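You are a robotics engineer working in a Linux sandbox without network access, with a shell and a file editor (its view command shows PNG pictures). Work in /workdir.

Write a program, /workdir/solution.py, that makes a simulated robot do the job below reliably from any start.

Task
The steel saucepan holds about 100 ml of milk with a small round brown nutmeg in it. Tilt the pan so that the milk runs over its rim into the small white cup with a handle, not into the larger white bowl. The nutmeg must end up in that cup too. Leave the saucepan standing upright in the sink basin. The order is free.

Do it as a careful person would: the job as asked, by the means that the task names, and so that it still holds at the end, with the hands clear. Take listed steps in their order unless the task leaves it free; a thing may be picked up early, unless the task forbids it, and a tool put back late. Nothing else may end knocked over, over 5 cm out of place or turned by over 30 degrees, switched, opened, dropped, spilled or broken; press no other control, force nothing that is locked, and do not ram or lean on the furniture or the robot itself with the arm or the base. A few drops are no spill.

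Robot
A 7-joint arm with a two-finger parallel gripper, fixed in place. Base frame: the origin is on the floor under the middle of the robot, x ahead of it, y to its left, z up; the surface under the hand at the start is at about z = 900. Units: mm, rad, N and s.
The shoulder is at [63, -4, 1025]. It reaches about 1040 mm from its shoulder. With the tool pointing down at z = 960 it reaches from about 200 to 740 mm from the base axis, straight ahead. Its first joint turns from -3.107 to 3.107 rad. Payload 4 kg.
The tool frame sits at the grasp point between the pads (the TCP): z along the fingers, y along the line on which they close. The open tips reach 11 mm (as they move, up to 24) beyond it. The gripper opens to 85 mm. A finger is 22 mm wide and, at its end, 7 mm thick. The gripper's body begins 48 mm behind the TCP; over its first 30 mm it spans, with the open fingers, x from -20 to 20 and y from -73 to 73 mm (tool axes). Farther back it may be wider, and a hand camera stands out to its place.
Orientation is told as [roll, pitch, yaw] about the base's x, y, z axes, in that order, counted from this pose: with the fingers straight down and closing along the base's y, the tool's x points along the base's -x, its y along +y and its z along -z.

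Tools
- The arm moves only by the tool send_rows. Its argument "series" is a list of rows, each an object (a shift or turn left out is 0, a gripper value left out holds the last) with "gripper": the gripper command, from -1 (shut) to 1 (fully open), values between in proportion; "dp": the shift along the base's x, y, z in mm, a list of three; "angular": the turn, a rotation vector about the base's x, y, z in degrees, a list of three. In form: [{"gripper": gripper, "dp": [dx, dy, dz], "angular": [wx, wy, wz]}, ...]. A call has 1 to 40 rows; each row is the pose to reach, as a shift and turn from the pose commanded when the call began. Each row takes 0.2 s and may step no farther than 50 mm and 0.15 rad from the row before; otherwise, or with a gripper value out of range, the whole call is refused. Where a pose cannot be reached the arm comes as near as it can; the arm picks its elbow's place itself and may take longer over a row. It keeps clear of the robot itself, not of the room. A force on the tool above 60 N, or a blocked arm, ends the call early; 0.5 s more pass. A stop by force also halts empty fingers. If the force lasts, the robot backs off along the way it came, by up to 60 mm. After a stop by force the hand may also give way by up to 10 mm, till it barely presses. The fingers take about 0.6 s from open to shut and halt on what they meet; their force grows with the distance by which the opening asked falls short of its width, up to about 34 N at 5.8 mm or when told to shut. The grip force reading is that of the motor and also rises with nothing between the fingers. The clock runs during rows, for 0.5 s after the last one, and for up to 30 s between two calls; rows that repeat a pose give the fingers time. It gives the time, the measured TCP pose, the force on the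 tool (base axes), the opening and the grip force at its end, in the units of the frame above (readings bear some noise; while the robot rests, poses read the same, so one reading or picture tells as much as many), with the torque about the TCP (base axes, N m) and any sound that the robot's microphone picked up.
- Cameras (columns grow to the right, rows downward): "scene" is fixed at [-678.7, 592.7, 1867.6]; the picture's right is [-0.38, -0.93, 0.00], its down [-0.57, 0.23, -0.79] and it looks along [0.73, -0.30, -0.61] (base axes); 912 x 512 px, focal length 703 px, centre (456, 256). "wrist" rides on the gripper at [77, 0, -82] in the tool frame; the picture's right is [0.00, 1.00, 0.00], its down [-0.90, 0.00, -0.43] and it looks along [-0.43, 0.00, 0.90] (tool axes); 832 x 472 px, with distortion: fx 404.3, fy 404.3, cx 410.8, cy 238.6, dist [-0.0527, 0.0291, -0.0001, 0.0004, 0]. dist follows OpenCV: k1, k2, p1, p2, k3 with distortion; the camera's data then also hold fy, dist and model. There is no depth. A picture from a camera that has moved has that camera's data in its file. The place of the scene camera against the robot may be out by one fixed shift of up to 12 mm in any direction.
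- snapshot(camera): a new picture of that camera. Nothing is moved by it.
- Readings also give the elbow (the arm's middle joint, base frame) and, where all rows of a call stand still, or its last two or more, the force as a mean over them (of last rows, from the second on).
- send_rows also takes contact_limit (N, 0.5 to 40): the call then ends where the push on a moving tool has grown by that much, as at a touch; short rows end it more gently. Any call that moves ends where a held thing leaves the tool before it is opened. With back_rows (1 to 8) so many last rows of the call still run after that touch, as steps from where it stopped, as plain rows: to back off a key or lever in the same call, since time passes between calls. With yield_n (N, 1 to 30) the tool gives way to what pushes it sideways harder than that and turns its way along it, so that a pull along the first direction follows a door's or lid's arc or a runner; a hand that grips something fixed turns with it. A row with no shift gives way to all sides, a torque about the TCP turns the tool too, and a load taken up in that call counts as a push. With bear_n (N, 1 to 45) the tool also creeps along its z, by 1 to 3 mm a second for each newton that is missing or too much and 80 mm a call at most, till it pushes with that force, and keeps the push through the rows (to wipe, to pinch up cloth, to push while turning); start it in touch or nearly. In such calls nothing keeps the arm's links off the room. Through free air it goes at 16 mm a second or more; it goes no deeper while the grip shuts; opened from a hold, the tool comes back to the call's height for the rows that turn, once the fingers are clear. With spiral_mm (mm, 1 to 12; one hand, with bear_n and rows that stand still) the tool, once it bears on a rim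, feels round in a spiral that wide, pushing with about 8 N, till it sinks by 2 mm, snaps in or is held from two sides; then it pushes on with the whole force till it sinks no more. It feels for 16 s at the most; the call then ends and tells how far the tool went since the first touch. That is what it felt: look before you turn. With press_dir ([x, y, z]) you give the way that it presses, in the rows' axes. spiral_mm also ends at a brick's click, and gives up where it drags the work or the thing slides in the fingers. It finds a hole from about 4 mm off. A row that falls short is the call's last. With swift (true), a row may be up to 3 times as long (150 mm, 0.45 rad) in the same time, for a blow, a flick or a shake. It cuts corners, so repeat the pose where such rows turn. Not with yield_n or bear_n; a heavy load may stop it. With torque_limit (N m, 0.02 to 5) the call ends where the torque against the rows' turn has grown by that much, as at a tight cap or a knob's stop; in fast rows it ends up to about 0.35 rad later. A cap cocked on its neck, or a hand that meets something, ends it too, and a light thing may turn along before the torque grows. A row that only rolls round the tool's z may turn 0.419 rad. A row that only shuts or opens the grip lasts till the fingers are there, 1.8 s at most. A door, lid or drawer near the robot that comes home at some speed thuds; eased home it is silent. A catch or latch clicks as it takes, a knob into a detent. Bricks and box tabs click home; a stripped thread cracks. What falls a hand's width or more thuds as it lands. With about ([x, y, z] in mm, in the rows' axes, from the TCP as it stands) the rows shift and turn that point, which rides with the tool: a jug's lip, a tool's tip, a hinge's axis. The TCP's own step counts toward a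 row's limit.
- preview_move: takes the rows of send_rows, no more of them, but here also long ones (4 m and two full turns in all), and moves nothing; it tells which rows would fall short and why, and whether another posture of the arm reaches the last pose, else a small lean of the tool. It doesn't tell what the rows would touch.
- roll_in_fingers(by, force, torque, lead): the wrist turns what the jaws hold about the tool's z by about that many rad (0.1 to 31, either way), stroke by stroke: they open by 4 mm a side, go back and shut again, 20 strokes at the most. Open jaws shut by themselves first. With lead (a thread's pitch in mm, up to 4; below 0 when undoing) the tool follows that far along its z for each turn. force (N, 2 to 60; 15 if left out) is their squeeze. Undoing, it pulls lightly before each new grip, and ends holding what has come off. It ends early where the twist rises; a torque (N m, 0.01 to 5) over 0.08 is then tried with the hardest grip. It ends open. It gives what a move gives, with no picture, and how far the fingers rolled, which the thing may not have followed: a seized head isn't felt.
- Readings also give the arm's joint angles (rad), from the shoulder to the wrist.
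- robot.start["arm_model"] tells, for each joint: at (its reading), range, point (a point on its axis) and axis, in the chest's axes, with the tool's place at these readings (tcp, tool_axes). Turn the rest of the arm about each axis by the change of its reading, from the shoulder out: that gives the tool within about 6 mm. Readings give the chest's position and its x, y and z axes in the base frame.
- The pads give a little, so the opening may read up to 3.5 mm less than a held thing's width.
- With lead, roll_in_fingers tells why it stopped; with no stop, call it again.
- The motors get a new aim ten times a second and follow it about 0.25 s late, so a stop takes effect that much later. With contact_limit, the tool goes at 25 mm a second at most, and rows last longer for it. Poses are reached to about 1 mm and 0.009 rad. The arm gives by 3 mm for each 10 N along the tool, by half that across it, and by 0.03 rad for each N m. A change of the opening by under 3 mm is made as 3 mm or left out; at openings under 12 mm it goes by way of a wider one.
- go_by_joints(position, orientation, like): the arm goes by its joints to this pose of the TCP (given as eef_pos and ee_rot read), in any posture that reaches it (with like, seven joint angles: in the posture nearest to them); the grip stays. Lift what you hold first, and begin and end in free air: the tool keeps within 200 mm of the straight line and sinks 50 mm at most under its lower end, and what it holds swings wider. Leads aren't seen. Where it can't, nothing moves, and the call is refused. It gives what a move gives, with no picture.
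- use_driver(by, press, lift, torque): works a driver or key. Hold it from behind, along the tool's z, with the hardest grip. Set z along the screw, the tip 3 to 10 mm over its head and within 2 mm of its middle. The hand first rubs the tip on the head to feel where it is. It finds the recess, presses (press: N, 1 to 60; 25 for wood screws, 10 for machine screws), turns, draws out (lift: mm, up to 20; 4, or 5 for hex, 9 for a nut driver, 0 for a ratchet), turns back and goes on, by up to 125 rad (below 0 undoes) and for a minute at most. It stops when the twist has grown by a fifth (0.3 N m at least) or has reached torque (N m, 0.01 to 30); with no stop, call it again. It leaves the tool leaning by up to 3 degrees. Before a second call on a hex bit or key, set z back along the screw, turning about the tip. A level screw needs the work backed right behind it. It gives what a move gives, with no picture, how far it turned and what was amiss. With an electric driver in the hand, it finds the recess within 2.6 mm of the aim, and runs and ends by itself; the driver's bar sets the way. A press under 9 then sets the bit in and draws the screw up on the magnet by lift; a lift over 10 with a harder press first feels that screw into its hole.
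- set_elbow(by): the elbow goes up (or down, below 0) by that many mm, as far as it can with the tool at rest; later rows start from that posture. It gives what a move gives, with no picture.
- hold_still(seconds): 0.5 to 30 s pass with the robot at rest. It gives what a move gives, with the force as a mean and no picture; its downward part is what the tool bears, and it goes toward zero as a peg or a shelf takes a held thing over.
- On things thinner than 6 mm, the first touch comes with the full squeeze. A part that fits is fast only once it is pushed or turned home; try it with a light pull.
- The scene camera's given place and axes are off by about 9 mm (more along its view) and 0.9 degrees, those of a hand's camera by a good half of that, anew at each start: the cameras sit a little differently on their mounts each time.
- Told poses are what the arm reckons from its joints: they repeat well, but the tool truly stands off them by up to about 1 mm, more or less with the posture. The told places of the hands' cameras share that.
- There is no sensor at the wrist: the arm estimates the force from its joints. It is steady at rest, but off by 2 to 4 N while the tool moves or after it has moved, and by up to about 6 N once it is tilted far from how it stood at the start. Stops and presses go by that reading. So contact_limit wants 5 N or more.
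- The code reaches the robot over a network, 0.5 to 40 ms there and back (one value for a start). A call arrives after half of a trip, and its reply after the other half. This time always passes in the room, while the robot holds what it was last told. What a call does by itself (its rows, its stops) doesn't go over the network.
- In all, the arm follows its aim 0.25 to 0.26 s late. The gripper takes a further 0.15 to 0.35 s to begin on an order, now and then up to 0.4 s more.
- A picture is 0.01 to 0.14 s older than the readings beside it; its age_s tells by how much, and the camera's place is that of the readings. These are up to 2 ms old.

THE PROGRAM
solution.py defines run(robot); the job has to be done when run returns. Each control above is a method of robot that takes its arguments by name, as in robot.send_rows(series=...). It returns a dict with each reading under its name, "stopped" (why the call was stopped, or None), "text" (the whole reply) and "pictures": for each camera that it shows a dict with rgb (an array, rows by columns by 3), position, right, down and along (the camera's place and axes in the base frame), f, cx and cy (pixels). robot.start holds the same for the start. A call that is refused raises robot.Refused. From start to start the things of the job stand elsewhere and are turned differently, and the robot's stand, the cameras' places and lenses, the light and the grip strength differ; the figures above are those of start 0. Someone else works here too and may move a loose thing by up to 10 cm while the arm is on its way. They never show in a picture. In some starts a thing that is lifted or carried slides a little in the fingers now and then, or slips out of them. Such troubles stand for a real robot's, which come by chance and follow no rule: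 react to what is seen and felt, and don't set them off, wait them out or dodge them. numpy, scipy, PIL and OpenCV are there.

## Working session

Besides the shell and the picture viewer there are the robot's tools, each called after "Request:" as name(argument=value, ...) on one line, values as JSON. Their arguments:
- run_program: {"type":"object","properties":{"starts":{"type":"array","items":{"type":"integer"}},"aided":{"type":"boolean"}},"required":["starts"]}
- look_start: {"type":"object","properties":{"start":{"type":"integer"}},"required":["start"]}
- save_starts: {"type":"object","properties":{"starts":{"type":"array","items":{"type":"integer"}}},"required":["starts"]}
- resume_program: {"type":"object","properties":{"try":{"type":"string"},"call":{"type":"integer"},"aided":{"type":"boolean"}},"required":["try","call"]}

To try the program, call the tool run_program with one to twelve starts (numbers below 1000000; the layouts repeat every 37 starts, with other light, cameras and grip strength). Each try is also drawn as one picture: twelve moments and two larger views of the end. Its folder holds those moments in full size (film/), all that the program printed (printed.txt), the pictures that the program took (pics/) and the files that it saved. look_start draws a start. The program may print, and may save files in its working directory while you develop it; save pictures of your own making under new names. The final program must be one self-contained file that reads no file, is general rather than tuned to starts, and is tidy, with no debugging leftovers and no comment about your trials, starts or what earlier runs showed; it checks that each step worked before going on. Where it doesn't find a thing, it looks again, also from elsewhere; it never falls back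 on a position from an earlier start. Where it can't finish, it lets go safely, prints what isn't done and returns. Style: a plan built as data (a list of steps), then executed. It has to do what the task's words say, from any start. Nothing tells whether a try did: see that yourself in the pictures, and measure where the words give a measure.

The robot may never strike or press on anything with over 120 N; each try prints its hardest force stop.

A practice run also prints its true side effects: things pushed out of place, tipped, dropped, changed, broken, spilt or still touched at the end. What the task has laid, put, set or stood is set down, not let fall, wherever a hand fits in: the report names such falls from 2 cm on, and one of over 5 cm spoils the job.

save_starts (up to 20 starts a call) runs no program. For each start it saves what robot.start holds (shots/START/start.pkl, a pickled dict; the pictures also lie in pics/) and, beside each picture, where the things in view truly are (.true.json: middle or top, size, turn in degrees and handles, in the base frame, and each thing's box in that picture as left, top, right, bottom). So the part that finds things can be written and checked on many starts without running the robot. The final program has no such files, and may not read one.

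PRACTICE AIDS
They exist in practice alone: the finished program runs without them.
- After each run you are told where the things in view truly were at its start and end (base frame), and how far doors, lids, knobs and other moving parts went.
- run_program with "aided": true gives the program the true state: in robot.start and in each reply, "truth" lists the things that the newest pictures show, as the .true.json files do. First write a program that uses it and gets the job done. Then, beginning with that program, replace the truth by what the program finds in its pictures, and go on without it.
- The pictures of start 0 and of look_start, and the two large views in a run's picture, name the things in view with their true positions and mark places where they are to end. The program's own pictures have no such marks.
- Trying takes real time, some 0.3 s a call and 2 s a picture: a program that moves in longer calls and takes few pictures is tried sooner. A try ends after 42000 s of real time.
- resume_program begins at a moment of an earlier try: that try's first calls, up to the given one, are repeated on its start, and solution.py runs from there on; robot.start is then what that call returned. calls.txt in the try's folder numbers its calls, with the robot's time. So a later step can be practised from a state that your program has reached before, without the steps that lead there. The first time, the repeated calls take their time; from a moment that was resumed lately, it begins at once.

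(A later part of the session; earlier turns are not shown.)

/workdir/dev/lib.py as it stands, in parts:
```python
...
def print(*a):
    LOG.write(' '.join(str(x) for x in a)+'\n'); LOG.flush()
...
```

```bash
cd /workdir && cat dev/core.py
```

```text
import cv2
import numpy as np
from scipy.optimize import minimize
from scipy.spatial import cKDTree
from scipy.spatial.transform import Rotation

TOP = 900.0
PAN_R, PAN_H = 70.0, 80.0
PAN_EDGES = (67.0, 69.1, 70.0)
HANDLE_END, HANDLE_DROP = 210.0, 12.0
CUP_R, CUP_H, CUP_EAR = 34.0, 71.0, 66.0
SINK_DEPTH = 168.0
LEAN = 20.0
SHOULDER = np.array([60.0, 0.0, 1025.0])
UPPER_ARM, FOREARM, HAND = 421.0, 314.0, 310.0
X, Y, Z = np.eye(3)
TOOL_DOWN = np.diag([-1.0, 1.0, -1.0])


def turn(axis, degrees):
    return Rotation.from_rotvec(np.radians(degrees) * np.asarray(axis)).as_matrix()

def pose(position=(0, 0, 0), rotation=np.eye(3)):
    out = np.eye(4)
    out[:3, :3], out[:3, 3] = rotation, position
    return out

def apply(frame, points):
    return np.asarray(points) @ frame[:3, :3].T + frame[:3, 3]

def shifted(frame, by):
    return pose(by) @ frame

def heading(degrees):
    a = np.radians(degrees)
    return np.stack([np.cos(a), np.sin(a), 0 * a], -1)

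def gap(a, b):
    return (np.linalg.norm(b[:3, 3] - a[:3, 3]),
            np.degrees(Rotation.from_matrix(b[:3, :3] @ a[:3, :3].T).magnitude()))

def blend(a, b, share):
    spin = Rotation.from_matrix(b[:3, :3] @ a[:3, :3].T).as_rotvec()
    return pose(a[:3, 3] + share * (b[:3, 3] - a[:3, 3]), Rotation.from_rotvec(share * spin).as_matrix() @ a[:3, :3])

def timed(waypoints, speed, spin):
    """Poses 0.2 s apart along the waypoints, easing in and out; speed in mm/s, spin in deg/s."""
    legs = [max(d / speed, a / spin, 1e-6) for d, a in map(gap, waypoints, waypoints[1:])]
    marks = np.r_[0, np.cumsum(legs)]
    count = int(np.ceil(marks[-1] / 0.2)) + 2
    pace = np.minimum(np.minimum(np.arange(1, count + 1), np.arange(count, 0, -1)), 3)
    places = np.interp(np.cumsum(pace) / pace.sum() * marks[-1], marks, np.arange(len(marks)))
    starts = np.minimum(places.astype(int), len(legs) - 1)
    return [blend(waypoints[i], waypoints[i + 1], s - i) for i, s in zip(starts, places)]

def facing_back(lean):
    return turn(Y, -lean) @ turn(Z, 180) @ TOOL_DOWN

GRIP = pose((-83.7, 0, -19), facing_back(LEAN))

class Trouble(Exception):
    pass
class Slipped(Trouble):
    pass

class View:
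    def __init__(self, picture, tool, offset):
        self.rgb = picture['rgb']
        self.tool = tool
        self.axes = np.array([picture['right'], picture['down'], picture['along']], float)
        self.place = np.asarray(picture['position'], float) + tool[:3, :3] @ offset
        self.focal = np.array([picture['f'], picture.get('fy', picture['f'])])
        self.centre = np.array([picture['cx'], picture['cy']])
        self.dist = np.asarray(picture.get('dist', np.zeros(5)), float)

    def project(self, points):
        local = (np.asarray(points) - self.place) @ self.axes.T
        flat = local[..., :2] / np.maximum(local[..., 2:], 1.0)
        r2 = np.minimum((flat ** 2).sum(-1, keepdims=True), 4.0)
        return flat * (1 + self.dist[0] * r2 + self.dist[1] * r2 ** 2) * self.focal + self.centre

    def inside(self, pixels):
        rows, columns = self.rgb.shape[:2]
        return ((pixels > 2) & (pixels < (columns - 3, rows - 3))).all(-1)

def edge_tensor(rgb, blur):
    smooth = cv2.GaussianBlur(np.sqrt(rgb.astype(np.float32) + 8), (0, 0), blur)
    gx, gy = (cv2.Sobel(smooth, cv2.CV_32F, *d, scale=blur / 8) for d in ((1, 0), (0, 1)))
    return np.dstack([(gx * gx).sum(2), (gx * gy).sum(2), (gy * gy).sum(2)])

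def edge_support(tensor, pixels):
    tangent = np.gradient(pixels, axis=-2)
    tx, ty = np.moveaxis(tangent / (np.linalg.norm(tangent, axis=-1, keepdims=True) + 1e-9), -1, 0)
    samples = cv2.remap(tensor, pixels.reshape(-1, *pixels.shape[-2:]).astype(np.float32), None, cv2.INTER_LINEAR)
    xx, xy, yy = np.moveaxis(samples.reshape(*pixels.shape[:-1], 3), -1, 0)
    along = np.maximum(xx * tx * tx + 2 * xy * tx * ty + yy * ty * ty, 0)
    contrast = np.maximum(np.sqrt(np.maximum(xx + yy - along, 0)) - np.sqrt(along), 0)
    return contrast / (contrast + 0.25)

def polish(score, start, step):
    simplex = start + np.vstack([np.zeros(len(start)), np.eye(len(start)) * step])
    best = minimize(lambda v: -score(v), start, method='Nelder-Mead', options=dict(initial_simplex=simplex, xatol=0.05, fatol=1e-3))
    return best.x, -best.fun

def grid(*axes):
    return np.stack(np.meshgrid(*axes, indexing='ij'), -1).reshape(-1, len(axes))

def slides(values):
    """Pan frames for rows of (forward, sideways, up, pitch, roll, yaw) about the middle of the pads."""
    values = np.atleast_2d(values)
    pads = np.array([GRIP[0, 3], 0, -HANDLE_DROP])
    spin = Rotation.from_rotvec(values[:, [4, 3, 5]], degrees=True).as_matrix()
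    return spin, pads - spin @ pads + values[:, :3]

def fit_held_rim(view, trials, free, spread):
    nominal = view.tool @ np.linalg.inv(GRIP)
    arc = heading(np.linspace(70, 290, 111))
    def support(values, tensor, radii, every=1):
        spin, middle = slides(values)
        total = 0
        for radius in radii:
            pixels = view.project(apply(nominal, (arc[::every] * radius) @ spin.transpose(0, 2, 1) + middle[:, None]))
            seen = view.inside(pixels)
            total = total + (edge_support(tensor, pixels) * seen).sum(-1) / np.maximum(seen.sum(-1), 70 / every)
        return total / len(radii)
    coarse, fine = edge_tensor(view.rgb, 2.0), edge_tensor(view.rgb, 1.0)
    def full(v):
        out = np.zeros(6); out[free] = v
        return out
    prior = lambda v: 0.002 * ((v / spread) ** 2).sum(-1)
    trial_values = np.zeros((len(trials), 6)); trial_values[:, free] = trials
    rough = support(trial_values, coarse, (67.0, 69.5), 2) - prior(trials)
    results = []
    for _ in range(4):
        start = trials[rough.argmax()]
        rough[np.abs(trials - start).max(1) < 3] = -1
        results.append(polish(lambda v: support(full(v), fine, PAN_EDGES)[0] - prior(v), start, 0.6))
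    best, score = max(results, key=lambda r: r[1])
    return full(best), score

def held_pose(view):
    trials = grid(np.arange(-6, 14.1, 1), [0], np.arange(-16, 8.1, 1.5), np.arange(-12, 32.1, 2), [0], [0])[:, [0, 2, 3, 4, 5]]
    values, score = fit_held_rim(view, trials, [0, 2, 3, 4, 5], np.array([5, 4, 12, 0.7, 1.0]))
    spin, middle = slides(values)
    return np.linalg.inv(pose(middle[0], spin[0])) @ GRIP, values, score

def camera_offset(view):
    span = np.arange(-9, 9.1, 0.9)
    values, score = fit_held_rim(view, grid(span, span, span), [0, 1, 2], np.full(3, 5.0))
    return -GRIP[:3, :3].T @ values[:3], score

class Arm:
    def __init__(self, robot):
        self.robot, self.state, self.opening, self.offset = robot, robot.start, 1.0, np.zeros(3)
    @property
    def tool(self):
        return pose(self.state['eef_pos'], Rotation.from_euler('xyz', self.state['ee_rot']).as_matrix() @ TOOL_DOWN)
    def rows(self, poses, base):
        return [{'gripper': self.opening, 'dp': (p[:3, 3] - base[:3, 3]).tolist(),
                 'angular': Rotation.from_matrix(p[:3, :3] @ base[:3, :3].T).as_rotvec(degrees=True).tolist()} for p in poses]
    def follow(self, waypoints, speed=150, spin=30, **options):
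        poses = timed([self.tool, *waypoints], speed, spin)
        while poses:
            self.state = self.robot.send_rows(series=self.rows(poses[:40], self.tool), **options)
            self.note()
            if self.state['stopped']:
                if 'left the tool' in self.state['stopped']:
                    raise Slipped('the pan slipped out of the fingers')
                if 'contact_limit' in options:
                    return True
                raise Trouble(self.state['stopped'])
            distance, angle = gap(self.tool, poses[:40][-1])
            if distance > 6 or angle > 3:
                raise Trouble('a pose was out of reach')
            poses = poses[40:]
        return False
    def grip(self, width):
        self.opening = float(np.clip(width / 42.5 - 1, -1, 1))
        self.state = self.robot.send_rows(series=[{'gripper': self.opening}] * 2)
        self.note()
    def note(self): pass
    def look(self):
        self.shot = self.robot.snapshot(camera='wrist')
        return View(self.shot['pictures']['wrist'], self.tool, self.offset)

def eye_at(place, roll=0.0, pitch=0.0):
    rotation = turn(X, roll) @ facing_back(25.5 + pitch)
    return pose(np.asarray(place) - rotation @ (77, 0, -82), rotation)

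def lip_place(tilt):
    back = np.interp(tilt, (0, 30, 45, 55, 85, 95), (78, 62, 38, BACK, BACK, 14))
    up = np.interp(tilt, (0, 45, 55, 60, 65, 70, 80, 90), (34, 34, 38, 32, 25, 19, 11, 8))
    return back, up
BACK = 4

def pouring(cup, way, lip, tilt):
    back, up = lip_place(tilt)
    rotation = turn(np.cross(Z, heading(way)), tilt) @ turn(Z, way - lip)
    return pose(cup - back * heading(way) + up * Z - rotation @ heading(lip) * PAN_R, rotation)

PAN_SHELL = np.vstack([heading(np.arange(0, 360, 15)) * PAN_R - Z * d for d in (0, 27, 53, 80)])
HANDLE_LINE = np.array([(-x, 0, -HANDLE_DROP) for x in (120, 160, HANDLE_END - 5)])
HAND_BALLS = np.array([(0, 0, -80), (0, 0, -125), (0, 0, -170), (0, 0, -215), (0, 0, -260), (0, 0, -HAND), (62, 25, -108), (62, -25, -108)])
HAND_RADII = np.array([52, 48, 48, 48, 48, 55, 32, 32])

def to_segment(points, a, b):
    share = np.clip((points - a) @ (b - a) / ((b - a) @ (b - a)), 0, 1)
    return np.linalg.norm(points - a - share[:, None] * (b - a), axis=1)

def margins(pan, grip, clutter):
    tool = pan @ grip
    wrist = apply(tool, (0, 0, -HAND))
    span = np.linalg.norm(wrist - SHOULDER)
    line = (wrist - SHOULDER) / span
    along = (span ** 2 + UPPER_ARM ** 2 - FOREARM ** 2) / (2 * span)
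    up = Z - line * line[2]
    up /= np.linalg.norm(up)
    swivels = heading(np.array([0, -20, 20, -40, 40, -60, 60]))
    elbows = SHOULDER + line * along + np.sqrt(max(UPPER_ARM ** 2 - along ** 2, 0)) * (swivels[:, :1] * up + swivels[:, 1:2] * np.cross(line, up))
    bend = np.degrees(np.arccos(np.clip((wrist - elbows) @ tool[:3, 2] / FOREARM, -1, 1)))
    body = apply(pan, np.vstack([PAN_SHELL, HANDLE_LINE]))
    radii = np.r_[np.zeros(len(PAN_SHELL)), np.full(len(HANDLE_LINE), 12)]
    own = [to_segment(body, SHOULDER - 300 * Z, SHOULDER) - 50, np.linalg.norm(body - SHOULDER, axis=1) - 68]
    for elbow in elbows[:3]:
        own += [to_segment(body, SHOULDER, elbow) - 48, to_segment(body, elbow, wrist) - 45]
    hand = apply(tool, HAND_BALLS)
    room = clutter.query(np.vstack([body, hand]), distance_upper_bound=150)[0] - np.r_[radii, HAND_RADII]
    return np.array([min(span - 245, 730 - span), 3 * (117 - bend.min()), (np.min(own, 0) - radii).min(), room.min(),
            (hand[:, 2] - HAND_RADII - TOP).min()])
```

```bash
cd /workdir && cat dev/e5.py && ls dev runs
```

```text
import pickle
LOG=open('log.txt','w')
def log(*a):
    LOG.write(' '.join(str(x) for x in a)+'\n'); LOG.flush()
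T={}
class DArm(Arm):
    n=0
    def note(s):
        r=s.state; log('  st',r['time'],r['eef_pos'],r['ee_rot'],'F',r['ft_force'],'w',r['gripper_width'],'q',r['joint angles'],'el',r['elbow'],r['stopped'] or '')
    def look(s,tag=''):
        v=Arm.look(s); tr=s.shot.get('truth') or []
        pickle.dump(dict(s.shot['pictures']['wrist'],p=s.tool[:3,3],R=s.tool[:3,:3],truth=tr,tag=tag,offset=s.offset,width=s.state['gripper_width']),open(f'snap{s.n:02d}_{tag}.pkl','wb')); s.n+=1
        for t in tr:
            o=T.get(t['name'])
            if o and 'centre' in t and t['name'] not in('nutmeg','glass') and not (t['name']=='saucepan' and s.state['gripper_width']<30) and np.linalg.norm(np.subtract(o['centre'],t['centre']))>4: log('MOVED',tag,s.state['time'],t['name'],o['centre'],o.get('yaw'),t['centre'],t.get('yaw'))
            T[t['name']]=t
        s.now={t['name']:t for t in tr}
        return v
def tcup():
    t=T['cup']; return np.array(t['centre'])*[1,1,0]+[0,0,971]-15.5*heading(t['yaw'])
def tpan():
    t=T['saucepan']; R=turn(Z,t['yaw']+180); return pose(np.array(t['centre'])+R@[70,0,40],R)
def true_clutter(px,py):
    pts=[]
    def ell(x,y,a,b,z0,z1):
        for z in np.arange(z0,z1+.1,5): pts.append(heading(np.arange(0,360,10.))*[a,b,0]+[x,y,z])
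    ell(px+240,py-150,25,39,900,1000); ell(px+240,py-150,16,24,1000,1020); ell(px+240,py-140,13,25,1020,1070); ell(px+300,py-40,45,45,900,990); ell(px+200,py-401,55,55,950,995)
    pts.append(grid(np.arange(px+150,px+400,10),np.arange(py-700,py-465,10),[950,975,1000,1024])); pts.append(grid(np.arange(px+125,px+400,10),np.arange(py-700,py-325,10),[935]))
    return cKDTree(np.vstack(pts))
def run(robot):
    try: go(robot)
    except Trouble as e: log('TROUBLE',e)
def go(robot):
    a=DArm(robot)
    for t in robot.start['truth']: T[t['name']]=t
    px,py=T['saucepan']['centre'][:2]; sink=np.array([px+140,py+360,732.])
    e=eye_at((400,100,1330))
    a.state=robot.go_by_joints(position=e[:3,3].tolist(),orientation=Rotation.from_matrix(e[:3,:3]@TOOL_DOWN).as_euler('xyz').tolist(),like=[-0.2,0,0,1.6,0,1.3,0]); a.note()
    a.look('survey')
    a.follow([eye_at((px+120,py+170,1330),roll=15)]); a.look('sink')
    c=np.array([px+180,tcup()[1]-80,1330])
    for d in((0,50,0),(50,0,0),(0,-50,0),(-50,0,0),(0,0,0)):
        a.follow([eye_at(c+d)],speed=200); a.look('scan')
    a.follow([eye_at(tcup()+[0,0,240])]); a.look('cup')
    for attempt in range(3):
        try:
            a.grip(85)
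            a.follow([eye_at(tpan()[:3,3]+[-60,0,260])]); a.look('pan')
            a.opening=0.1
            a.follow([tpan()@shifted(GRIP,(-17,0,70))]); a.look('pre')
            pan=tpan()
            a.follow([pan@shifted(GRIP,(-17,0,70)),pan@shifted(GRIP,(-17,0,0))],speed=80)
            a.grip(27); a.follow([pan@shifted(GRIP,(6,0,0))],speed=15); a.grip(0)
            a.offset=np.zeros(3); a.offset,sc=camera_offset(a.look('shut')); log('CAL',a.offset.round(1),round(sc,2),'true TCP in pan',apply(np.linalg.inv(tpan()),a.tool[:3,3]).round(1))
            home=a.tool@np.linalg.inv(GRIP); G=GRIP
            def check(tag):
                G,val,sc=held_pose(a.look(tag)); t=a.now.get('saucepan'); n=a.now.get('nutmeg')
                P=a.tool@np.linalg.inv(G)
                log('HELD',tag,a.state['time'],val.round(1),round(sc,2),'err',None if not t else ((apply(P,(-70,0,-40))-t['centre']).round(1),round(np.degrees(np.arccos(min(1,P[2,2])))-t['tilt'],1)),'nut',None if not n else (n['centre']-tcup()).round(0))
                return G
            a.follow([shifted(home,(0,0,55))@G],speed=30); G=check('up')
            cup=tcup(); clut=true_clutter(px,py); cand=[]
            for way in range(-130,-65,5):
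                for lip in range(-60,16,15):
                    m=np.min([margins(pouring(cup,way,lip,t),G,clut) for t in(0,30,45,55,65,80,100,118)],0)
                    cand.append((min(m.min(),30)-0.03*abs(way-lip),way,lip,m))
            _,way,lip,m=max(cand,key=lambda c:c[0]); log('PLAN',way,lip,m.round())
            if attempt==0:
                a.follow([pose(cup+[70,130,64])@G],speed=80,spin=25) if cup[0]-px<70 else a.follow([pose(cup+[0,148,64],turn(Z,25))@G],speed=80,spin=25)
                G=check('lookcup'); cup=tcup()
            here=a.tool@np.linalg.inv(G); yaw0=np.degrees(np.arctan2(here[1,0],here[0,0]))
            mid=home[:3,3]+[0,0,30]
            a.follow([pose(mid,turn(Z,y))@G for y in np.linspace(yaw0,way-lip,8)]+[pouring(cup,way,lip,0)@G],speed=80,spin=25); G=check('start')
            def tilt(t0,t1,spin): a.follow([pouring(cup,way,lip,t)@G for t in np.linspace(t0,t1,int(abs(t1-t0)/2.5)+1)],speed=70,spin=spin)
            tilt(0,45,15); G=check('t45')
            tilt(45,55,8); G=check('t55')
            tilt(55,92,5.5); G=check('t92')
            for t0,t1 in((92,105),(105,112),(112,118)):
                tilt(t0,t1,5); G=check('t%d'%t1)
            tilt(118,0,22); G=check('back')
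            a.follow([pose(mid,turn(Z,y))@G for y in np.linspace(way-lip,0,8)],speed=80,spin=25); G=check('mid')
            Rs=turn(Z,70); c=sink+Rs@[62,0,0]+[-20,0,0]
            a.follow([pose([mid[0],mid[1]+100,1015],turn(Z,30))@G,pose([c[0],c[1],1015],Rs)@G],speed=100,spin=25); G=check('oversink')
            a.follow([pose(c+[0,0,100],Rs)@G],speed=80); G=check('low')
            a.follow([pose(c+[0,0,70],Rs)@G],speed=10,contact_limit=6); check('down')
            a.grip(55); a.follow([a.tool@pose((0,0,-50))],speed=60); a.grip(85); a.follow([eye_at((c[0]-10,c[1]-30,1010))@pose()] if False else [shifted(a.tool,(0,0,100))]); a.look('placed')
            a.follow([shifted(a.tool,(-50,-50,90)),eye_at(cup+[0,100,260]),eye_at(cup+[0,0,240])]); a.look('end')
            return
        except Slipped:
            log('SLIP',a.state['time'],a.tool[:3,3].round()); a.grip(85); a.follow([shifted(a.tool,(0,0,100))]); a.look('slipped')
dev:
cam.py
core.py
e1.py
e2.py
e3.py
e4.py
e5.py
geo.py
geo2.py
geo3.py
lib.py
m.png
mont.py
rim.py
s1.png
sheet.py
show.sh
tab.py
w1.png

runs:
002_start1
004_start0
005_start0
006_start0
006_start1
006_start2
006_start3
007_start0
007_start3
008_start0
008_start3
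009_start1
009_start16
009_start19
009_start26
009_start27
009_start29
009_start34
009_start4
009_start6
009_start8
```

```bash
cd /workdir && cat runs/009_start4/log.txt | cut -c1-330; ls runs/009_start4
```

```text
  st 7.9 [366.0, 99.5, 1222.7] [-0.002, 0.445, 3.141] F [0.2, -0.3, 1.2] w 85.2 q [-0.017, -0.272, -0.33, 1.593, 0.049, 1.382, -0.318] el [-55.9, -4.0, 1428.9] 
  st 10.6 [435.7, 328.8, 1226.1] [-0.286, 0.43, 3.016] F [-0.7, -0.5, 0.4] w 85.2 q [0.229, 0.154, -0.714, 1.279, 0.316, 1.279, -0.997] el [120.0, 7.1, 1441.0] 
  st 14.3 [495.2, -157.7, 1223.0] [0.0, 0.441, 3.14] F [0.6, 0.5, 1.7] w 85.2 q [-0.463, 0.077, 0.023, 1.306, -0.206, 1.367, 0.485] el [86.9, -18.8, 1444.1] 
  st 15.7 [546.9, -206.6, 1222.6] [-0.005, 0.448, -3.135] F [0.2, 0.0, 0.9] w 85.2 q [-0.506, 0.246, 0.045, 1.105, -0.25, 1.41, 0.55] el [146.9, -55.1, 1433.1] 
  st 17.2 [495.1, -256.0, 1223.4] [0.007, 0.445, -3.138] F [1.1, 0.6, 0.3] w 85.2 q [-0.639, 0.208, 0.087, 1.15, -0.305, 1.442, 0.71] el [127.0, -56.1, 1436.2] 
  st 18.5 [446.0, -206.0, 1223.2] [-0.002, 0.45, 3.133] F [2.5, -1.1, 1.7] w 85.2 q [-0.618, 0.035, 0.075, 1.356, -0.286, 1.401, 0.682] el [69.0, -13.0, 1445.0] 
  st 19.9 [496.0, -206.1, 1222.7] [0.004, 0.438, -3.138] F [-0.2, -0.2, 0.0] w 85.2 q [-0.56, 0.14, 0.045, 1.234, -0.253, 1.403, 0.604] el [107.1, -36.0, 1441.1] 
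  st 22.0 [425.7, -127.1, 1103.5] [-0.005, 0.445, 3.141] F [1.3, -0.1, 1.0] w 85.2 q [-0.515, -0.101, -0.003, 1.866, -0.258, 1.002, 0.611] el [20.0, 15.8, 1442.8] 
  st 22.9 [425.8, -127.4, 1103.5] [-0.007, 0.443, 3.14] F [1.3, -0.1, 1.3] w 85.2 q [-0.515, -0.099, -0.003, 1.864, -0.258, 1.004, 0.609] el [21.1, 15.7, 1443.1] 
  st 26.3 [325.6, 129.5, 1133.1] [0.0, 0.448, 3.138] F [0.6, -0.9, 0.4] w 85.2 q [-0.304, -0.429, -0.586, 1.909, -0.115, 1.161, -0.271] el [-112.0, 47.1, 1405.9] 
  st 28.1 [320.2, 130.8, 1030.2] [0.004, 0.352, -3.138] F [-0.2, 0.0, 2.2] w 47.2 q [-0.344, -0.314, -0.735, 2.145, -0.093, 0.908, -0.354] el [-69.0, 39.0, 1424.0] 
  st 30.0 [318.5, 129.8, 961.2] [-0.004, 0.344, -3.14] F [1.0, -1.3, 1.1] w 47.2 q [-0.442, -0.192, -0.937, 2.316, 0.014, 0.635, -0.518] el [-20.0, 29.0, 1437.0] 
  st 31.3 [318.5, 129.8, 961.3] [-0.004, 0.344, -3.14] F [0.9, -1.3, 1.1] w 27.2 q [-0.44, -0.192, -0.935, 2.316, 0.014, 0.635, -0.518] el [-21.1, 29.0, 1437.2] 
  st 33.8 [342.6, 130.0, 961.3] [0.002, 0.351, -3.137] F [-1.4, -0.1, 1.2] w 27.2 q [-0.522, -0.105, -1.033, 2.276, 0.143, 0.618, -0.623] el [13.1, 17.0, 1442.8] 
  st 35.1 [342.6, 130.1, 961.4] [0.0, 0.351, 3.14] F [-0.9, 0.0, 2.2] w 21.5 q [-0.524, -0.103, -1.037, 2.276, 0.145, 0.62, -0.632] el [13.1, 17.0, 1442.8] 
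CAL [-2.5 -5.5  2.4] 0.73 true TCP in pan [-83.4   0.1 -18.6]
  st 38.4 [342.0, 129.7, 1016.1] [0.005, 0.349, 3.14] F [0.5, 0.0, -4.9] w 21.5 q [-0.443, -0.237, -0.843, 2.145, -0.044, 0.836, -0.393] el [-37.1, 37.1, 1432.9] 
HELD up 38.4 [-0.4  0.  -2.1 -1.7 -0.  -0.1] 0.73 err (array([ 0.1, -0.5, -1.6]), np.float64(1.7)) nut [-34. 256.  -3.]
PLAN -95 -15 [161.  60.  29.  28. 104.]
  st 42.0 [385.5, -13.9, 1017.7] [-0.005, 0.323, -2.709] F [0.2, 0.2, -5.1] w 21.5 q [-0.346, -0.098, -0.094, 2.101, -0.276, 0.904, 0.831] el [19.2, 9.0, 1444.0] 
HELD lookcup 42.0 [-1.2  0.  -2.2 -1.9 -0.   0.2] 0.74 err (array([ 0. , -0.4, -1.4]), np.float64(-1.5)) nut [  0. 147.  -4.]
  st 50.9 [458.8, 103.1, 988.6] [0.0, 0.316, 1.745] F [-0.3, -0.1, -4.3] w 21.5 q [2.768, -0.78, 1.676, 1.689, 0.948, 1.684, -2.608] el [336.0, -95.0, 1327.9] 
HELD start 50.9 [ 1.5  0.  -0.6 -0.3  0.1  0.7] 0.69 err (array([ 0.5, -1.2, -0.4]), np.float64(-0.4)) nut [ 12. 145. -34.]
  st 55.3 [452.4, 33.2, 1099.8] [-0.188, -0.417, 1.742] F [0.2, 1.1, -4.6] w 21.5 q [2.028, -1.009, 1.047, 1.649, 0.71, 1.55, -2.3] el [223.0, -313.1, 1254.0] 
HELD t45 55.3 [ 1.   0.  -1.3 -2.1  0.7  0.7] 0.67 err (array([ 1. , -1.4, -1.3]), np.float64(-1.7)) nut [ 6. 99.  1.]
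  st 58.2 [448.3, -19.1, 1122.7] [-0.243, -0.618, 1.779] F [0.9, 0.5, -4.5] w 21.5 q [1.911, -1.159, 0.965, 1.567, 0.646, 1.611, -2.182] el [195.9, -359.1, 1198.1] 
HELD t55 58.2 [ 1.1  0.   0.1 -1.8  1.4  0.4] 0.66 err (array([ 1.3, -1.5, -1.1]), np.float64(-1.4)) nut [ 1. 73. 13.]
  st 66.5 [440.8, -99.8, 1131.8] [-0.747, -1.185, 2.209] F [1.6, 2.3, -4.0] w 21.5 q [1.784, -1.604, 0.887, 1.478, 0.469, 1.585, -2.004] el [156.0, -410.0, 1016.0] 
HELD t92 66.5 [-0.7  0.  -7.2 -7.3  1.4  0.6] 0.69 err (array([ 2.3,  5. , -2.4]), np.float64(-6.4)) nut [-6. 77. 27.]
  st 70.6 [439.3, -120.2, 1134.3] [-1.269, -1.304, 2.735] F [1.8, 1.6, -4.2] w 21.5 q [1.791, -1.73, 0.876, 1.431, 0.393, 1.593, -1.965] el [157.8, -405.0, 963.0] stopped in row 17: the arm was blocked (upper arm on something outside); the commanded pose is now the measured one
TROUBLE stopped in row 17: the arm was blocked (upper arm on something outside); the commanded pose is now the measured one
calls.txt
film
film.png
log.txt
pics
printed.txt
snap00_survey.pkl
snap01_sink.pkl
snap02_scan.pkl
snap03_scan.pkl
snap04_scan.pkl
snap05_scan.pkl
snap06_scan.pkl
snap07_cup.pkl
snap08_pan.pkl
snap09_pre.pkl
snap10_shut.pkl
snap11_up.pkl
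snap12_lookcup.pkl
snap13_start.pkl
snap14_t45.pkl
snap15_t55.pkl
snap16_t92.pkl
solution.py
```

```bash
cd /workdir && for s in 1 6 8 16 19 26 27 29 34; do echo == $s; grep -B1 -E "PLAN|HELD (lookcup|start|t55|t118|back|mid|oversink|down)" runs/009_start$s/log.txt | grep -E "^  st|PLAN" | sed -E 's/F \[[^]]*\] w [0-9.]+//' | cut -c1-190; done
```

```text
== 1
PLAN -120 -15 [ 64. 107.  34.  78. 104.]
  st 39.7 [315.2, 105.5, 1018.3] [0.0, 0.318, 3.136]  q [-0.318, -0.307, -0.632, 2.19, -0.103, 0.901, -0.271] el [-66.9, 35.0, 1425.2] 
  st 48.9 [424.8, 186.2, 983.8] [0.004, 0.382, 1.309]  q [0.785, 0.51, 0.229, 1.464, 0.141, 1.468, -2.438] el [210.0, 141.9, 1391.0] 
  st 55.9 [363.9, 80.4, 1124.2] [-0.239, -0.513, 1.311]  q [0.559, -0.346, 0.51, 1.993, -0.264, 1.066, -1.852] el [-54.8, -78.9, 1422.0] 
  st 76.0 [286.8, -51.9, 1124.4] [-1.789, -1.34, 2.723]  q [0.826, -1.351, 1.449, 2.328, -0.351, 0.93, -1.23] el [-210.0, -308.0, 1122.1] 
  st 83.2 [426.6, 190.5, 986.9] [0.0, 0.487, 1.293]  q [0.77, 0.579, 0.154, 1.372, 0.211, 1.585, -2.512] el [230.0, 157.1, 1376.1] 
  st 89.2 [280.2, 129.9, 995.7] [-0.004, 0.493, 3.124]  q [1.031, -0.29, -0.012, 2.391, 0.564, 0.866, -1.395] el [3.0, -106.0, 1427.9] 
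  st 95.0 [408.8, 459.5, 1006.8] [0.005, 0.548, -1.92]  q [1.197, 0.38, 0.536, 1.717, -0.702, 0.702, 0.939] el [124.1, 145.9, 1413.9] 
  st 102.6 [408.0, 458.3, 798.2] [0.003, 0.769, -1.938]  q [1.021, 0.799, 0.365, 2.124, -2.344, 0.712, 2.618] el [223.0, 255.9, 1316.0] stopped in row 16: the force on the tool changed by as
== 6
PLAN -90 -60 [153. 162.  67.  26.  35.]
  st 40.4 [455.3, 163.5, 1017.9] [-0.002, 0.318, -2.716]  q [-0.559, 0.267, -1.141, 1.868, 0.361, 0.866, -0.298] el [144.0, -64.1, 1432.0] 
  st 45.6 [458.5, 240.7, 988.0] [-0.005, 0.326, 2.622]  q [0.199, 0.464, -0.796, 1.663, 0.709, 1.196, -1.74] el [241.9, 29.0, 1403.0] 
  st 53.3 [456.7, 132.3, 1091.9] [-0.803, -0.141, 2.494]  q [-1.426, 0.487, -1.66, 1.979, -0.23, 0.695, -0.679] el [74.9, -190.8, 1400.0] 
  st 71.5 [455.1, 25.7, 1087.5] [-1.937, -0.599, 3.03]  q [-1.466, 1.662, -1.513, 2.014, -0.358, 0.752, -0.271] el [93.0, -419.0, 993.1] 
  st 78.6 [454.6, 242.4, 986.6] [-0.011, 0.384, 2.628]  q [0.262, 0.442, -0.756, 1.705, 0.75, 1.173, -1.799] el [232.1, 38.9, 1407.1] 
  st 81.9 [388.7, 179.5, 992.3] [0.007, 0.389, 3.14]  q [-0.175, 0.084, -0.929, 2.077, 0.482, 0.782, -1.051] el [89.1, -13.1, 1444.0] 
  st 87.8 [510.4, 515.0, 999.3] [-0.014, 0.555, -1.93]  q [0.251, 0.82, -1.009, 1.286, 0.67, 0.833, -0.002] el [356.0, 68.0, 1316.0] 
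  st 96.3 [510.9, 513.3, 793.7] [-0.007, 0.599, -1.91]  q [0.34, 1.016, -0.679, 1.546, 0.918, 0.269, -0.201] el [397.1, 112.2, 1250.1] stopped in row 16: the force on the tool changed by as 
== 8
PLAN -85 -60 [179. 109.  42.  23.  43.]
  st 41.8 [462.2, 61.4, 1015.1] [0.005, 0.349, -2.706]  q [-1.103, 0.435, -1.557, 1.944, 0.552, 0.887, -0.227] el [127.1, -158.2, 1408.9] 
  st 47.6 [449.3, 131.9, 988.3] [-0.003, 0.394, 2.704]  q [-0.185, 0.276, -0.923, 1.943, 0.714, 0.976, -1.536] el [167.3, -27.9, 1431.0] 
  st 55.7 [454.7, 28.8, 1089.7] [-0.794, -0.009, 2.454]  q [-0.75, 0.035, -0.244, 1.995, -0.876, 1.134, 0.215] el [66.1, -12.9, 1445.0] 
  st 73.4 [464.1, -78.6, 1088.8] [-1.761, -0.681, 2.846]  q [-1.103, 0.829, -0.293, 1.824, -1.124, 1.759, 0.325] el [194.2, -279.0, 1309.9] 
  st 80.9 [446.4, 133.4, 984.1] [-0.002, 0.588, 2.695]  q [-0.049, 0.279, -0.941, 2.073, 1.002, 1.0, -1.915] el [170.9, -13.0, 1431.0] 
  st 84.6 [387.4, 178.7, 991.2] [0.003, 0.604, -3.133]  q [-0.222, 0.007, -1.063, 2.255, 0.827, 0.618, -1.457] el [54.8, -7.9, 1446.1] 
  st 90.5 [511.8, 516.5, 995.3] [0.0, 0.599, -1.922]  q [0.244, 0.796, -0.963, 1.344, 0.642, 0.73, 0.01] el [350.0, 64.1, 1323.0] 
  st 98.8 [510.7, 515.7, 794.5] [-0.023, 0.627, -1.949]  q [0.384, 0.984, -0.586, 1.573, 0.803, 0.176, -0.162] el [385.0, 125.0, 1261.2] stopped in row 14: the force on the tool changed by a
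== 16
PLAN -90 -30 [193.  90.  20.  18.  98.]
  st 41.6 [354.0, 47.0, 1014.2] [0.005, 0.36, -2.707]  q [-0.026, -0.218, -0.026, 2.22, -0.204, 0.819, 0.548] el [-31.0, -2.9, 1435.9] 
  st 49.3 [389.4, 154.9, 990.5] [0.0, 0.298, 2.082]  q [0.003, 0.344, -0.892, 1.822, 0.571, 1.272, -2.161] el [197.0, -7.0, 1423.0] 
  st 56.7 [387.8, 37.4, 1115.9] [-0.487, -0.492, 2.14]  q [-0.887, 0.042, -0.4, 1.819, -0.648, 1.477, -0.513] el [65.1, -15.0, 1445.1] 
  st 74.7 [387.9, -100.7, 1114.2] [-1.965, -1.073, -2.964]  q [-1.337, 0.916, -0.6, 1.702, -0.834, 1.845, -0.305] el [131.0, -323.9, 1284.1] 
  st 82.1 [389.5, 155.9, 986.7] [0.0, 0.312, 2.087]  q [-0.005, 0.367, -0.934, 1.829, 0.609, 1.283, -2.204] el [206.0, -8.9, 1418.9] 
  st 87.6 [290.0, 179.7, 993.1] [0.009, 0.346, -3.138]  q [-0.154, -0.192, -0.922, 2.197, 0.126, 0.822, -0.85] el [-26.2, 4.9, 1436.9] 
  st 93.4 [413.0, 519.5, 994.8] [0.004, 0.345, -1.918]  q [0.483, 0.719, -0.866, 1.281, 0.579, 1.031, -0.115] el [306.1, 120.0, 1344.0] 
  st 101.7 [412.9, 520.4, 796.8] [-0.004, 0.304, -1.944]  q [0.578, 0.946, -0.651, 1.48, 0.757, 0.646, -0.297] el [348.1, 179.1, 1274.1] stopped in row 18: the force on the tool changed by a
== 19
PLAN -85 -30 [199.  75.  14.  10.  93.]
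  st 41.1 [375.4, 54.0, 1017.9] [0.005, 0.33, -2.705]  q [-0.112, -0.145, -0.14, 2.142, -0.194, 0.846, 0.513] el [-1.9, 2.0, 1440.7] 
  st 49.7 [389.7, 157.4, 986.7] [-0.019, 0.339, 2.173]  q [0.314, 0.244, -0.504, 1.878, 0.497, 1.154, -2.004] el [155.9, 25.0, 1433.9] 
  st 57.4 [399.7, 39.9, 1113.9] [-0.469, -0.485, 2.189]  q [-0.452, 0.075, 0.005, 1.775, -0.641, 1.497, -0.499] el [86.0, -18.9, 1444.0] 
  st 77.0 [411.9, -100.9, 1111.2] [-2.005, -1.058, -2.824]  q [-1.29, 1.033, -0.728, 1.566, -0.784, 1.841, -0.431] el [153.1, -346.8, 1244.1] 
  st 84.3 [390.6, 157.2, 989.5] [-0.012, 0.311, 2.178]  q [-0.04, 0.342, -0.963, 1.854, 0.616, 1.244, -2.117] el [196.0, -13.9, 1422.9] 
  st 89.7 [292.1, 178.3, 995.7] [-0.009, 0.298, 3.119]  q [-0.241, -0.187, -0.942, 2.166, 0.054, 0.857, -0.763] el [-23.1, 11.9, 1437.1] 
  st 95.5 [412.7, 519.7, 994.8] [-0.002, 0.363, -1.929]  q [0.45, 0.731, -0.925, 1.304, 0.63, 1.019, -0.159] el [313.0, 114.0, 1340.9] 
  st 103.6 [413.3, 520.7, 792.3] [-0.002, 0.384, -1.913]  q [0.536, 0.942, -0.668, 1.569, 0.88, 0.517, -0.372] el [354.0, 167.0, 1274.9] stopped in row 14: the force on the tool changed by a
== 26
PLAN -130 -15 [ 36. 108.  37.  51. 101.]
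  st 44.6 [280.1, 91.1, 1017.7] [0.016, 0.279, 3.136]  q [-1.056, 0.597, -2.307, 2.22, 0.724, 1.358, -1.506] el [161.0, -210.1, 1376.0] 
  st 54.7 [425.6, 150.0, 988.4] [0.014, 0.295, 1.123]  q [0.314, 0.459, -0.293, 1.52, 0.264, 1.452, -2.684] el [237.1, 52.0, 1402.9] 
  st 64.4 [344.2, 56.5, 1129.5] [-0.283, -0.758, 1.218]  q [-0.023, -0.386, 0.401, 2.159, -0.668, 1.134, -1.389] el [-95.8, -1.9, 1416.0] 
  st 87.3 [246.8, -62.0, 1119.0] [-2.461, -1.248, -3.007]  q [0.737, -1.063, 2.042, 2.421, -0.628, 1.29, -0.52] el [-200.0, -255.8, 1235.1] 
  st 94.9 [425.6, 152.0, 978.5] [-0.021, 0.424, 1.11]  q [0.269, 0.576, -0.497, 1.461, 0.428, 1.58, -2.862] el [280.1, 53.9, 1378.9] 
  st 103.0 [287.3, 229.7, 998.1] [0.002, 0.299, 3.096]  q [0.415, 0.007, -0.621, 2.068, 0.332, 0.951, -1.258] el [62.1, -6.0, 1446.1] 
  st 109.4 [411.6, 567.7, 1000.0] [-0.009, 0.396, -1.941]  q [0.613, 0.738, -0.738, 1.18, 0.513, 0.997, -0.11] el [293.0, 155.0, 1339.1] 
  st 116.5 [412.3, 567.7, 801.4] [-0.009, 0.452, -1.942]  q [0.665, 0.925, -0.529, 1.501, 0.733, 0.426, -0.33] el [327.0, 201.0, 1281.0] stopped in row 12: the force on the tool changed by a
== 27
PLAN -105 0 [218.  68.  36.  53. 111.]
  st 42.8 [343.9, 3.4, 1018.9] [-0.003, 0.361, -3.142]  q [-0.264, -0.281, -0.19, 2.239, -0.11, 0.822, 0.133] el [-55.0, 25.0, 1428.9] 
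  st 53.7 [417.5, 98.3, 987.1] [-0.007, 0.388, 1.302]  q [0.62, 0.387, 0.169, 1.651, 0.232, 1.37, -2.368] el [193.1, 87.9, 1414.0] 
  st 61.0 [386.2, -20.3, 1123.1] [0.009, -0.567, 1.279]  q [-0.072, 0.052, 0.539, 1.719, -0.56, 1.585, -1.196] el [85.4, -8.2, 1445.0] 
  st 80.3 [348.2, -161.8, 1124.7] [2.881, -1.503, -1.576]  q [-1.566, 0.89, -0.717, 1.613, -0.723, 1.866, -0.92] el [54.9, -324.0, 1293.0] 
  st 87.8 [417.0, 95.2, 989.8] [-0.016, 0.32, 1.276]  q [-0.108, 0.475, -0.836, 1.656, 0.531, 1.463, -2.723] el [245.9, -27.9, 1401.1] 
  st 94.9 [292.2, 130.1, 994.4] [-0.003, 0.367, 3.107]  q [0.089, -0.269, -0.543, 2.288, 0.119, 0.796, -0.742] el [-53.9, -15.8, 1430.2] 
  st 100.6 [413.0, 468.5, 995.9] [0.0, 0.384, -1.923]  q [0.543, 0.508, -0.485, 1.491, 0.166, 0.826, 0.195] el [236.1, 99.1, 1393.9] 
  st 107.4 [412.1, 469.9, 802.1] [-0.01, 0.374, -1.911]  q [0.628, 0.78, -0.347, 1.71, 0.272, 0.347, 0.152] el [301.1, 167.9, 1326.0] stopped in row 10: the force on the tool changed by as m
== 29
PLAN -80 -45 [139.  81.   9.   7.  78.]
  st 40.7 [380.3, 58.7, 1015.4] [-0.003, 0.358, -2.71]  q [-0.12, -0.143, -0.143, 2.159, -0.227, 0.808, 0.538] el [-0.9, 1.9, 1441.0] 
  st 47.7 [360.8, 139.8, 985.7] [-0.003, 0.359, 2.536]  q [0.096, 0.106, -0.714, 2.059, 0.51, 1.002, -1.689] el [101.1, -3.1, 1444.1] 
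  st 55.2 [381.6, 28.5, 1104.7] [-0.668, -0.356, 2.537]  q [-0.497, 0.093, 0.075, 1.841, -0.686, 1.548, -0.016] el [92.0, -24.0, 1444.0] 
  st 74.3 [404.0, -98.1, 1099.4] [-1.95, -0.827, -2.906]  q [-1.302, 1.087, -0.747, 1.59, -0.757, 1.831, -0.178] el [152.1, -359.0, 1224.1] 
  st 82.2 [360.8, 140.1, 986.2] [-0.007, 0.348, 2.545]  q [-1.401, -0.958, -1.1, 2.053, -0.787, 1.286, -0.11] el [-7.0, 340.9, 1261.8] 
  st 87.2 [292.8, 129.2, 990.1] [-0.002, 0.354, -3.14]  q [-1.382, -1.07, -0.682, 2.293, -0.873, 1.536, 0.86] el [-15.9, 363.0, 1223.0] 
  st 92.8 [412.2, 470.4, 995.1] [0.005, 0.351, -1.925]  q [-1.618, -1.082, -1.37, 1.438, -1.431, 1.681, 1.18] el [66.9, 375.0, 1217.1] 
  st 100.0 [411.8, 467.9, 794.8] [0.003, 0.382, -1.896]  q [-1.611, -1.363, -1.597, 1.717, -1.749, 1.461, 1.456] el [65.1, 413.0, 1106.0] stopped in row 13: the force on the tool changed by 
== 34
PLAN -95 -15 [189. 114.  37.  33. 104.]
  st 43.1 [331.4, 105.4, 1018.1] [0.004, 0.323, -2.71]  q [-1.201, 0.593, -2.173, 2.18, 0.735, 1.127, -0.826] el [129.0, -220.9, 1377.0] 
  st 51.8 [405.3, 223.3, 986.2] [0.001, 0.354, 1.738]  q [0.323, 0.543, -0.733, 1.541, 0.581, 1.497, -2.569] el [264.7, 60.8, 1386.8] 
  st 58.9 [394.1, 100.3, 1122.9] [-0.269, -0.586, 1.791]  q [-0.874, 0.003, -0.599, 1.806, -0.648, 1.398, -1.023] el [54.1, -3.1, 1446.1] 
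  st 78.6 [380.1, -50.5, 1123.2] [-1.92, -1.306, -2.998]  q [-1.264, 0.737, -0.49, 1.861, -0.89, 1.806, -0.421] el [139.0, -269.1, 1338.1] 
  st 85.9 [403.8, 227.2, 986.9] [-0.014, 0.451, 1.751]  q [0.372, 0.604, -0.785, 1.511, 0.675, 1.6, -2.653] el [282.1, 79.1, 1374.0] 
  st 92.0 [287.8, 229.9, 992.0] [0.005, 0.471, -3.121]  q [-0.087, -0.03, -1.229, 2.18, 0.546, 0.84, -1.468] el [40.9, -8.1, 1444.9] 
  st 97.7 [410.2, 564.5, 999.0] [-0.004, 0.632, -1.932]  q [0.319, 0.815, -1.178, 1.503, 1.063, 0.757, -0.511] el [350.2, 86.2, 1318.0] 
  st 105.0 [410.2, 562.6, 792.8] [-0.017, 0.7, -1.951]  q [0.426, 1.059, -0.838, 1.763, 2.084, 0.417, -1.468] el [395.0, 144.2, 1235.2] stopped in row 14: the force on the tool changed by as
```

```bash
cd /workdir && python3 -c "
import pickle
s=pickle.load(open('shots/0/start.pkl','rb'))
print(s.keys())
import pprint
pprint.pprint(s['arm_model'])
print(s['text'])
"
```

```text
dict_keys(['stopped', 'text', 'time', 'eef_pos', 'ee_rot', 'ft_force', 'wrist_torque', 'gripper_width', 'grasp_force', 'joint angles', 'elbow', 'chest position', 'chest axes', 'pictures', 'arm_model'])
{'at': [0.60284, 0.24714, -0.08063, 1.14075, 0.01937, 1.7544, 2.46318],
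 'axis': [[0.0, 0.0, 1.0],
          [-0.567, 0.8237, 0.0],
          [-0.2015, -0.1387, -0.9696],
          [-0.6295, 0.7767, 0.0197],
          [-0.7661, -0.6163, -0.1826],
          [-0.6269, 0.7791, 0.0006],
          [0.0003, -0.0005, 1.0]],
 'point': [[60.0, 0.0, -128.4],
           [63.0, -4.4, 0.0],
           [109.1, 19.5, 204.0],
           [147.4, 53.7, 408.1],
           [303.1, 187.1, 446.3],
           [384.1, 252.5, 465.6],
           [384.0, 252.7, 298.2]],
 'range': [[-3.05433, 3.05433],
           [-2.19911, 2.19911],
           [-3.05433, 3.05433],
           [0.03491, 2.53073],
           [-3.05433, 3.05433],
           [-2.04204, 2.04204],
           [-3.05433, 3.05433]],
 'slides': [False, False, False, False, False, False, False],
 'tcp': [383.9, 252.8, 156.1],
 'tool_axes': [[-1.0, 0.0009, 0.0003],
               [0.0009, 1.0, 0.0005],
               [-0.0003, 0.0005, -1.0]]}
time: 0.0
eef_pos: [383.9, 252.6, 1181.0]
ee_rot: [0.0, 0.0, -0.002]
ft_force: [0.0, 0.0, 0.0]
wrist_torque: [0.0, 0.0, 0.0]
gripper_width: 85.3
grasp_force: 0.1
joint angles: [0.602, 0.248, -0.08, 1.141, 0.019, 1.754, 2.463]
elbow: [147.1, 53.9, 1433.0]
chest position: [0.1, 0.1, 1024.9]
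chest axes: [[1.0, -0.0002, 0.0], [0.0002, 1.0, 0.0], [0.0, 0.0, 1.0]]
```

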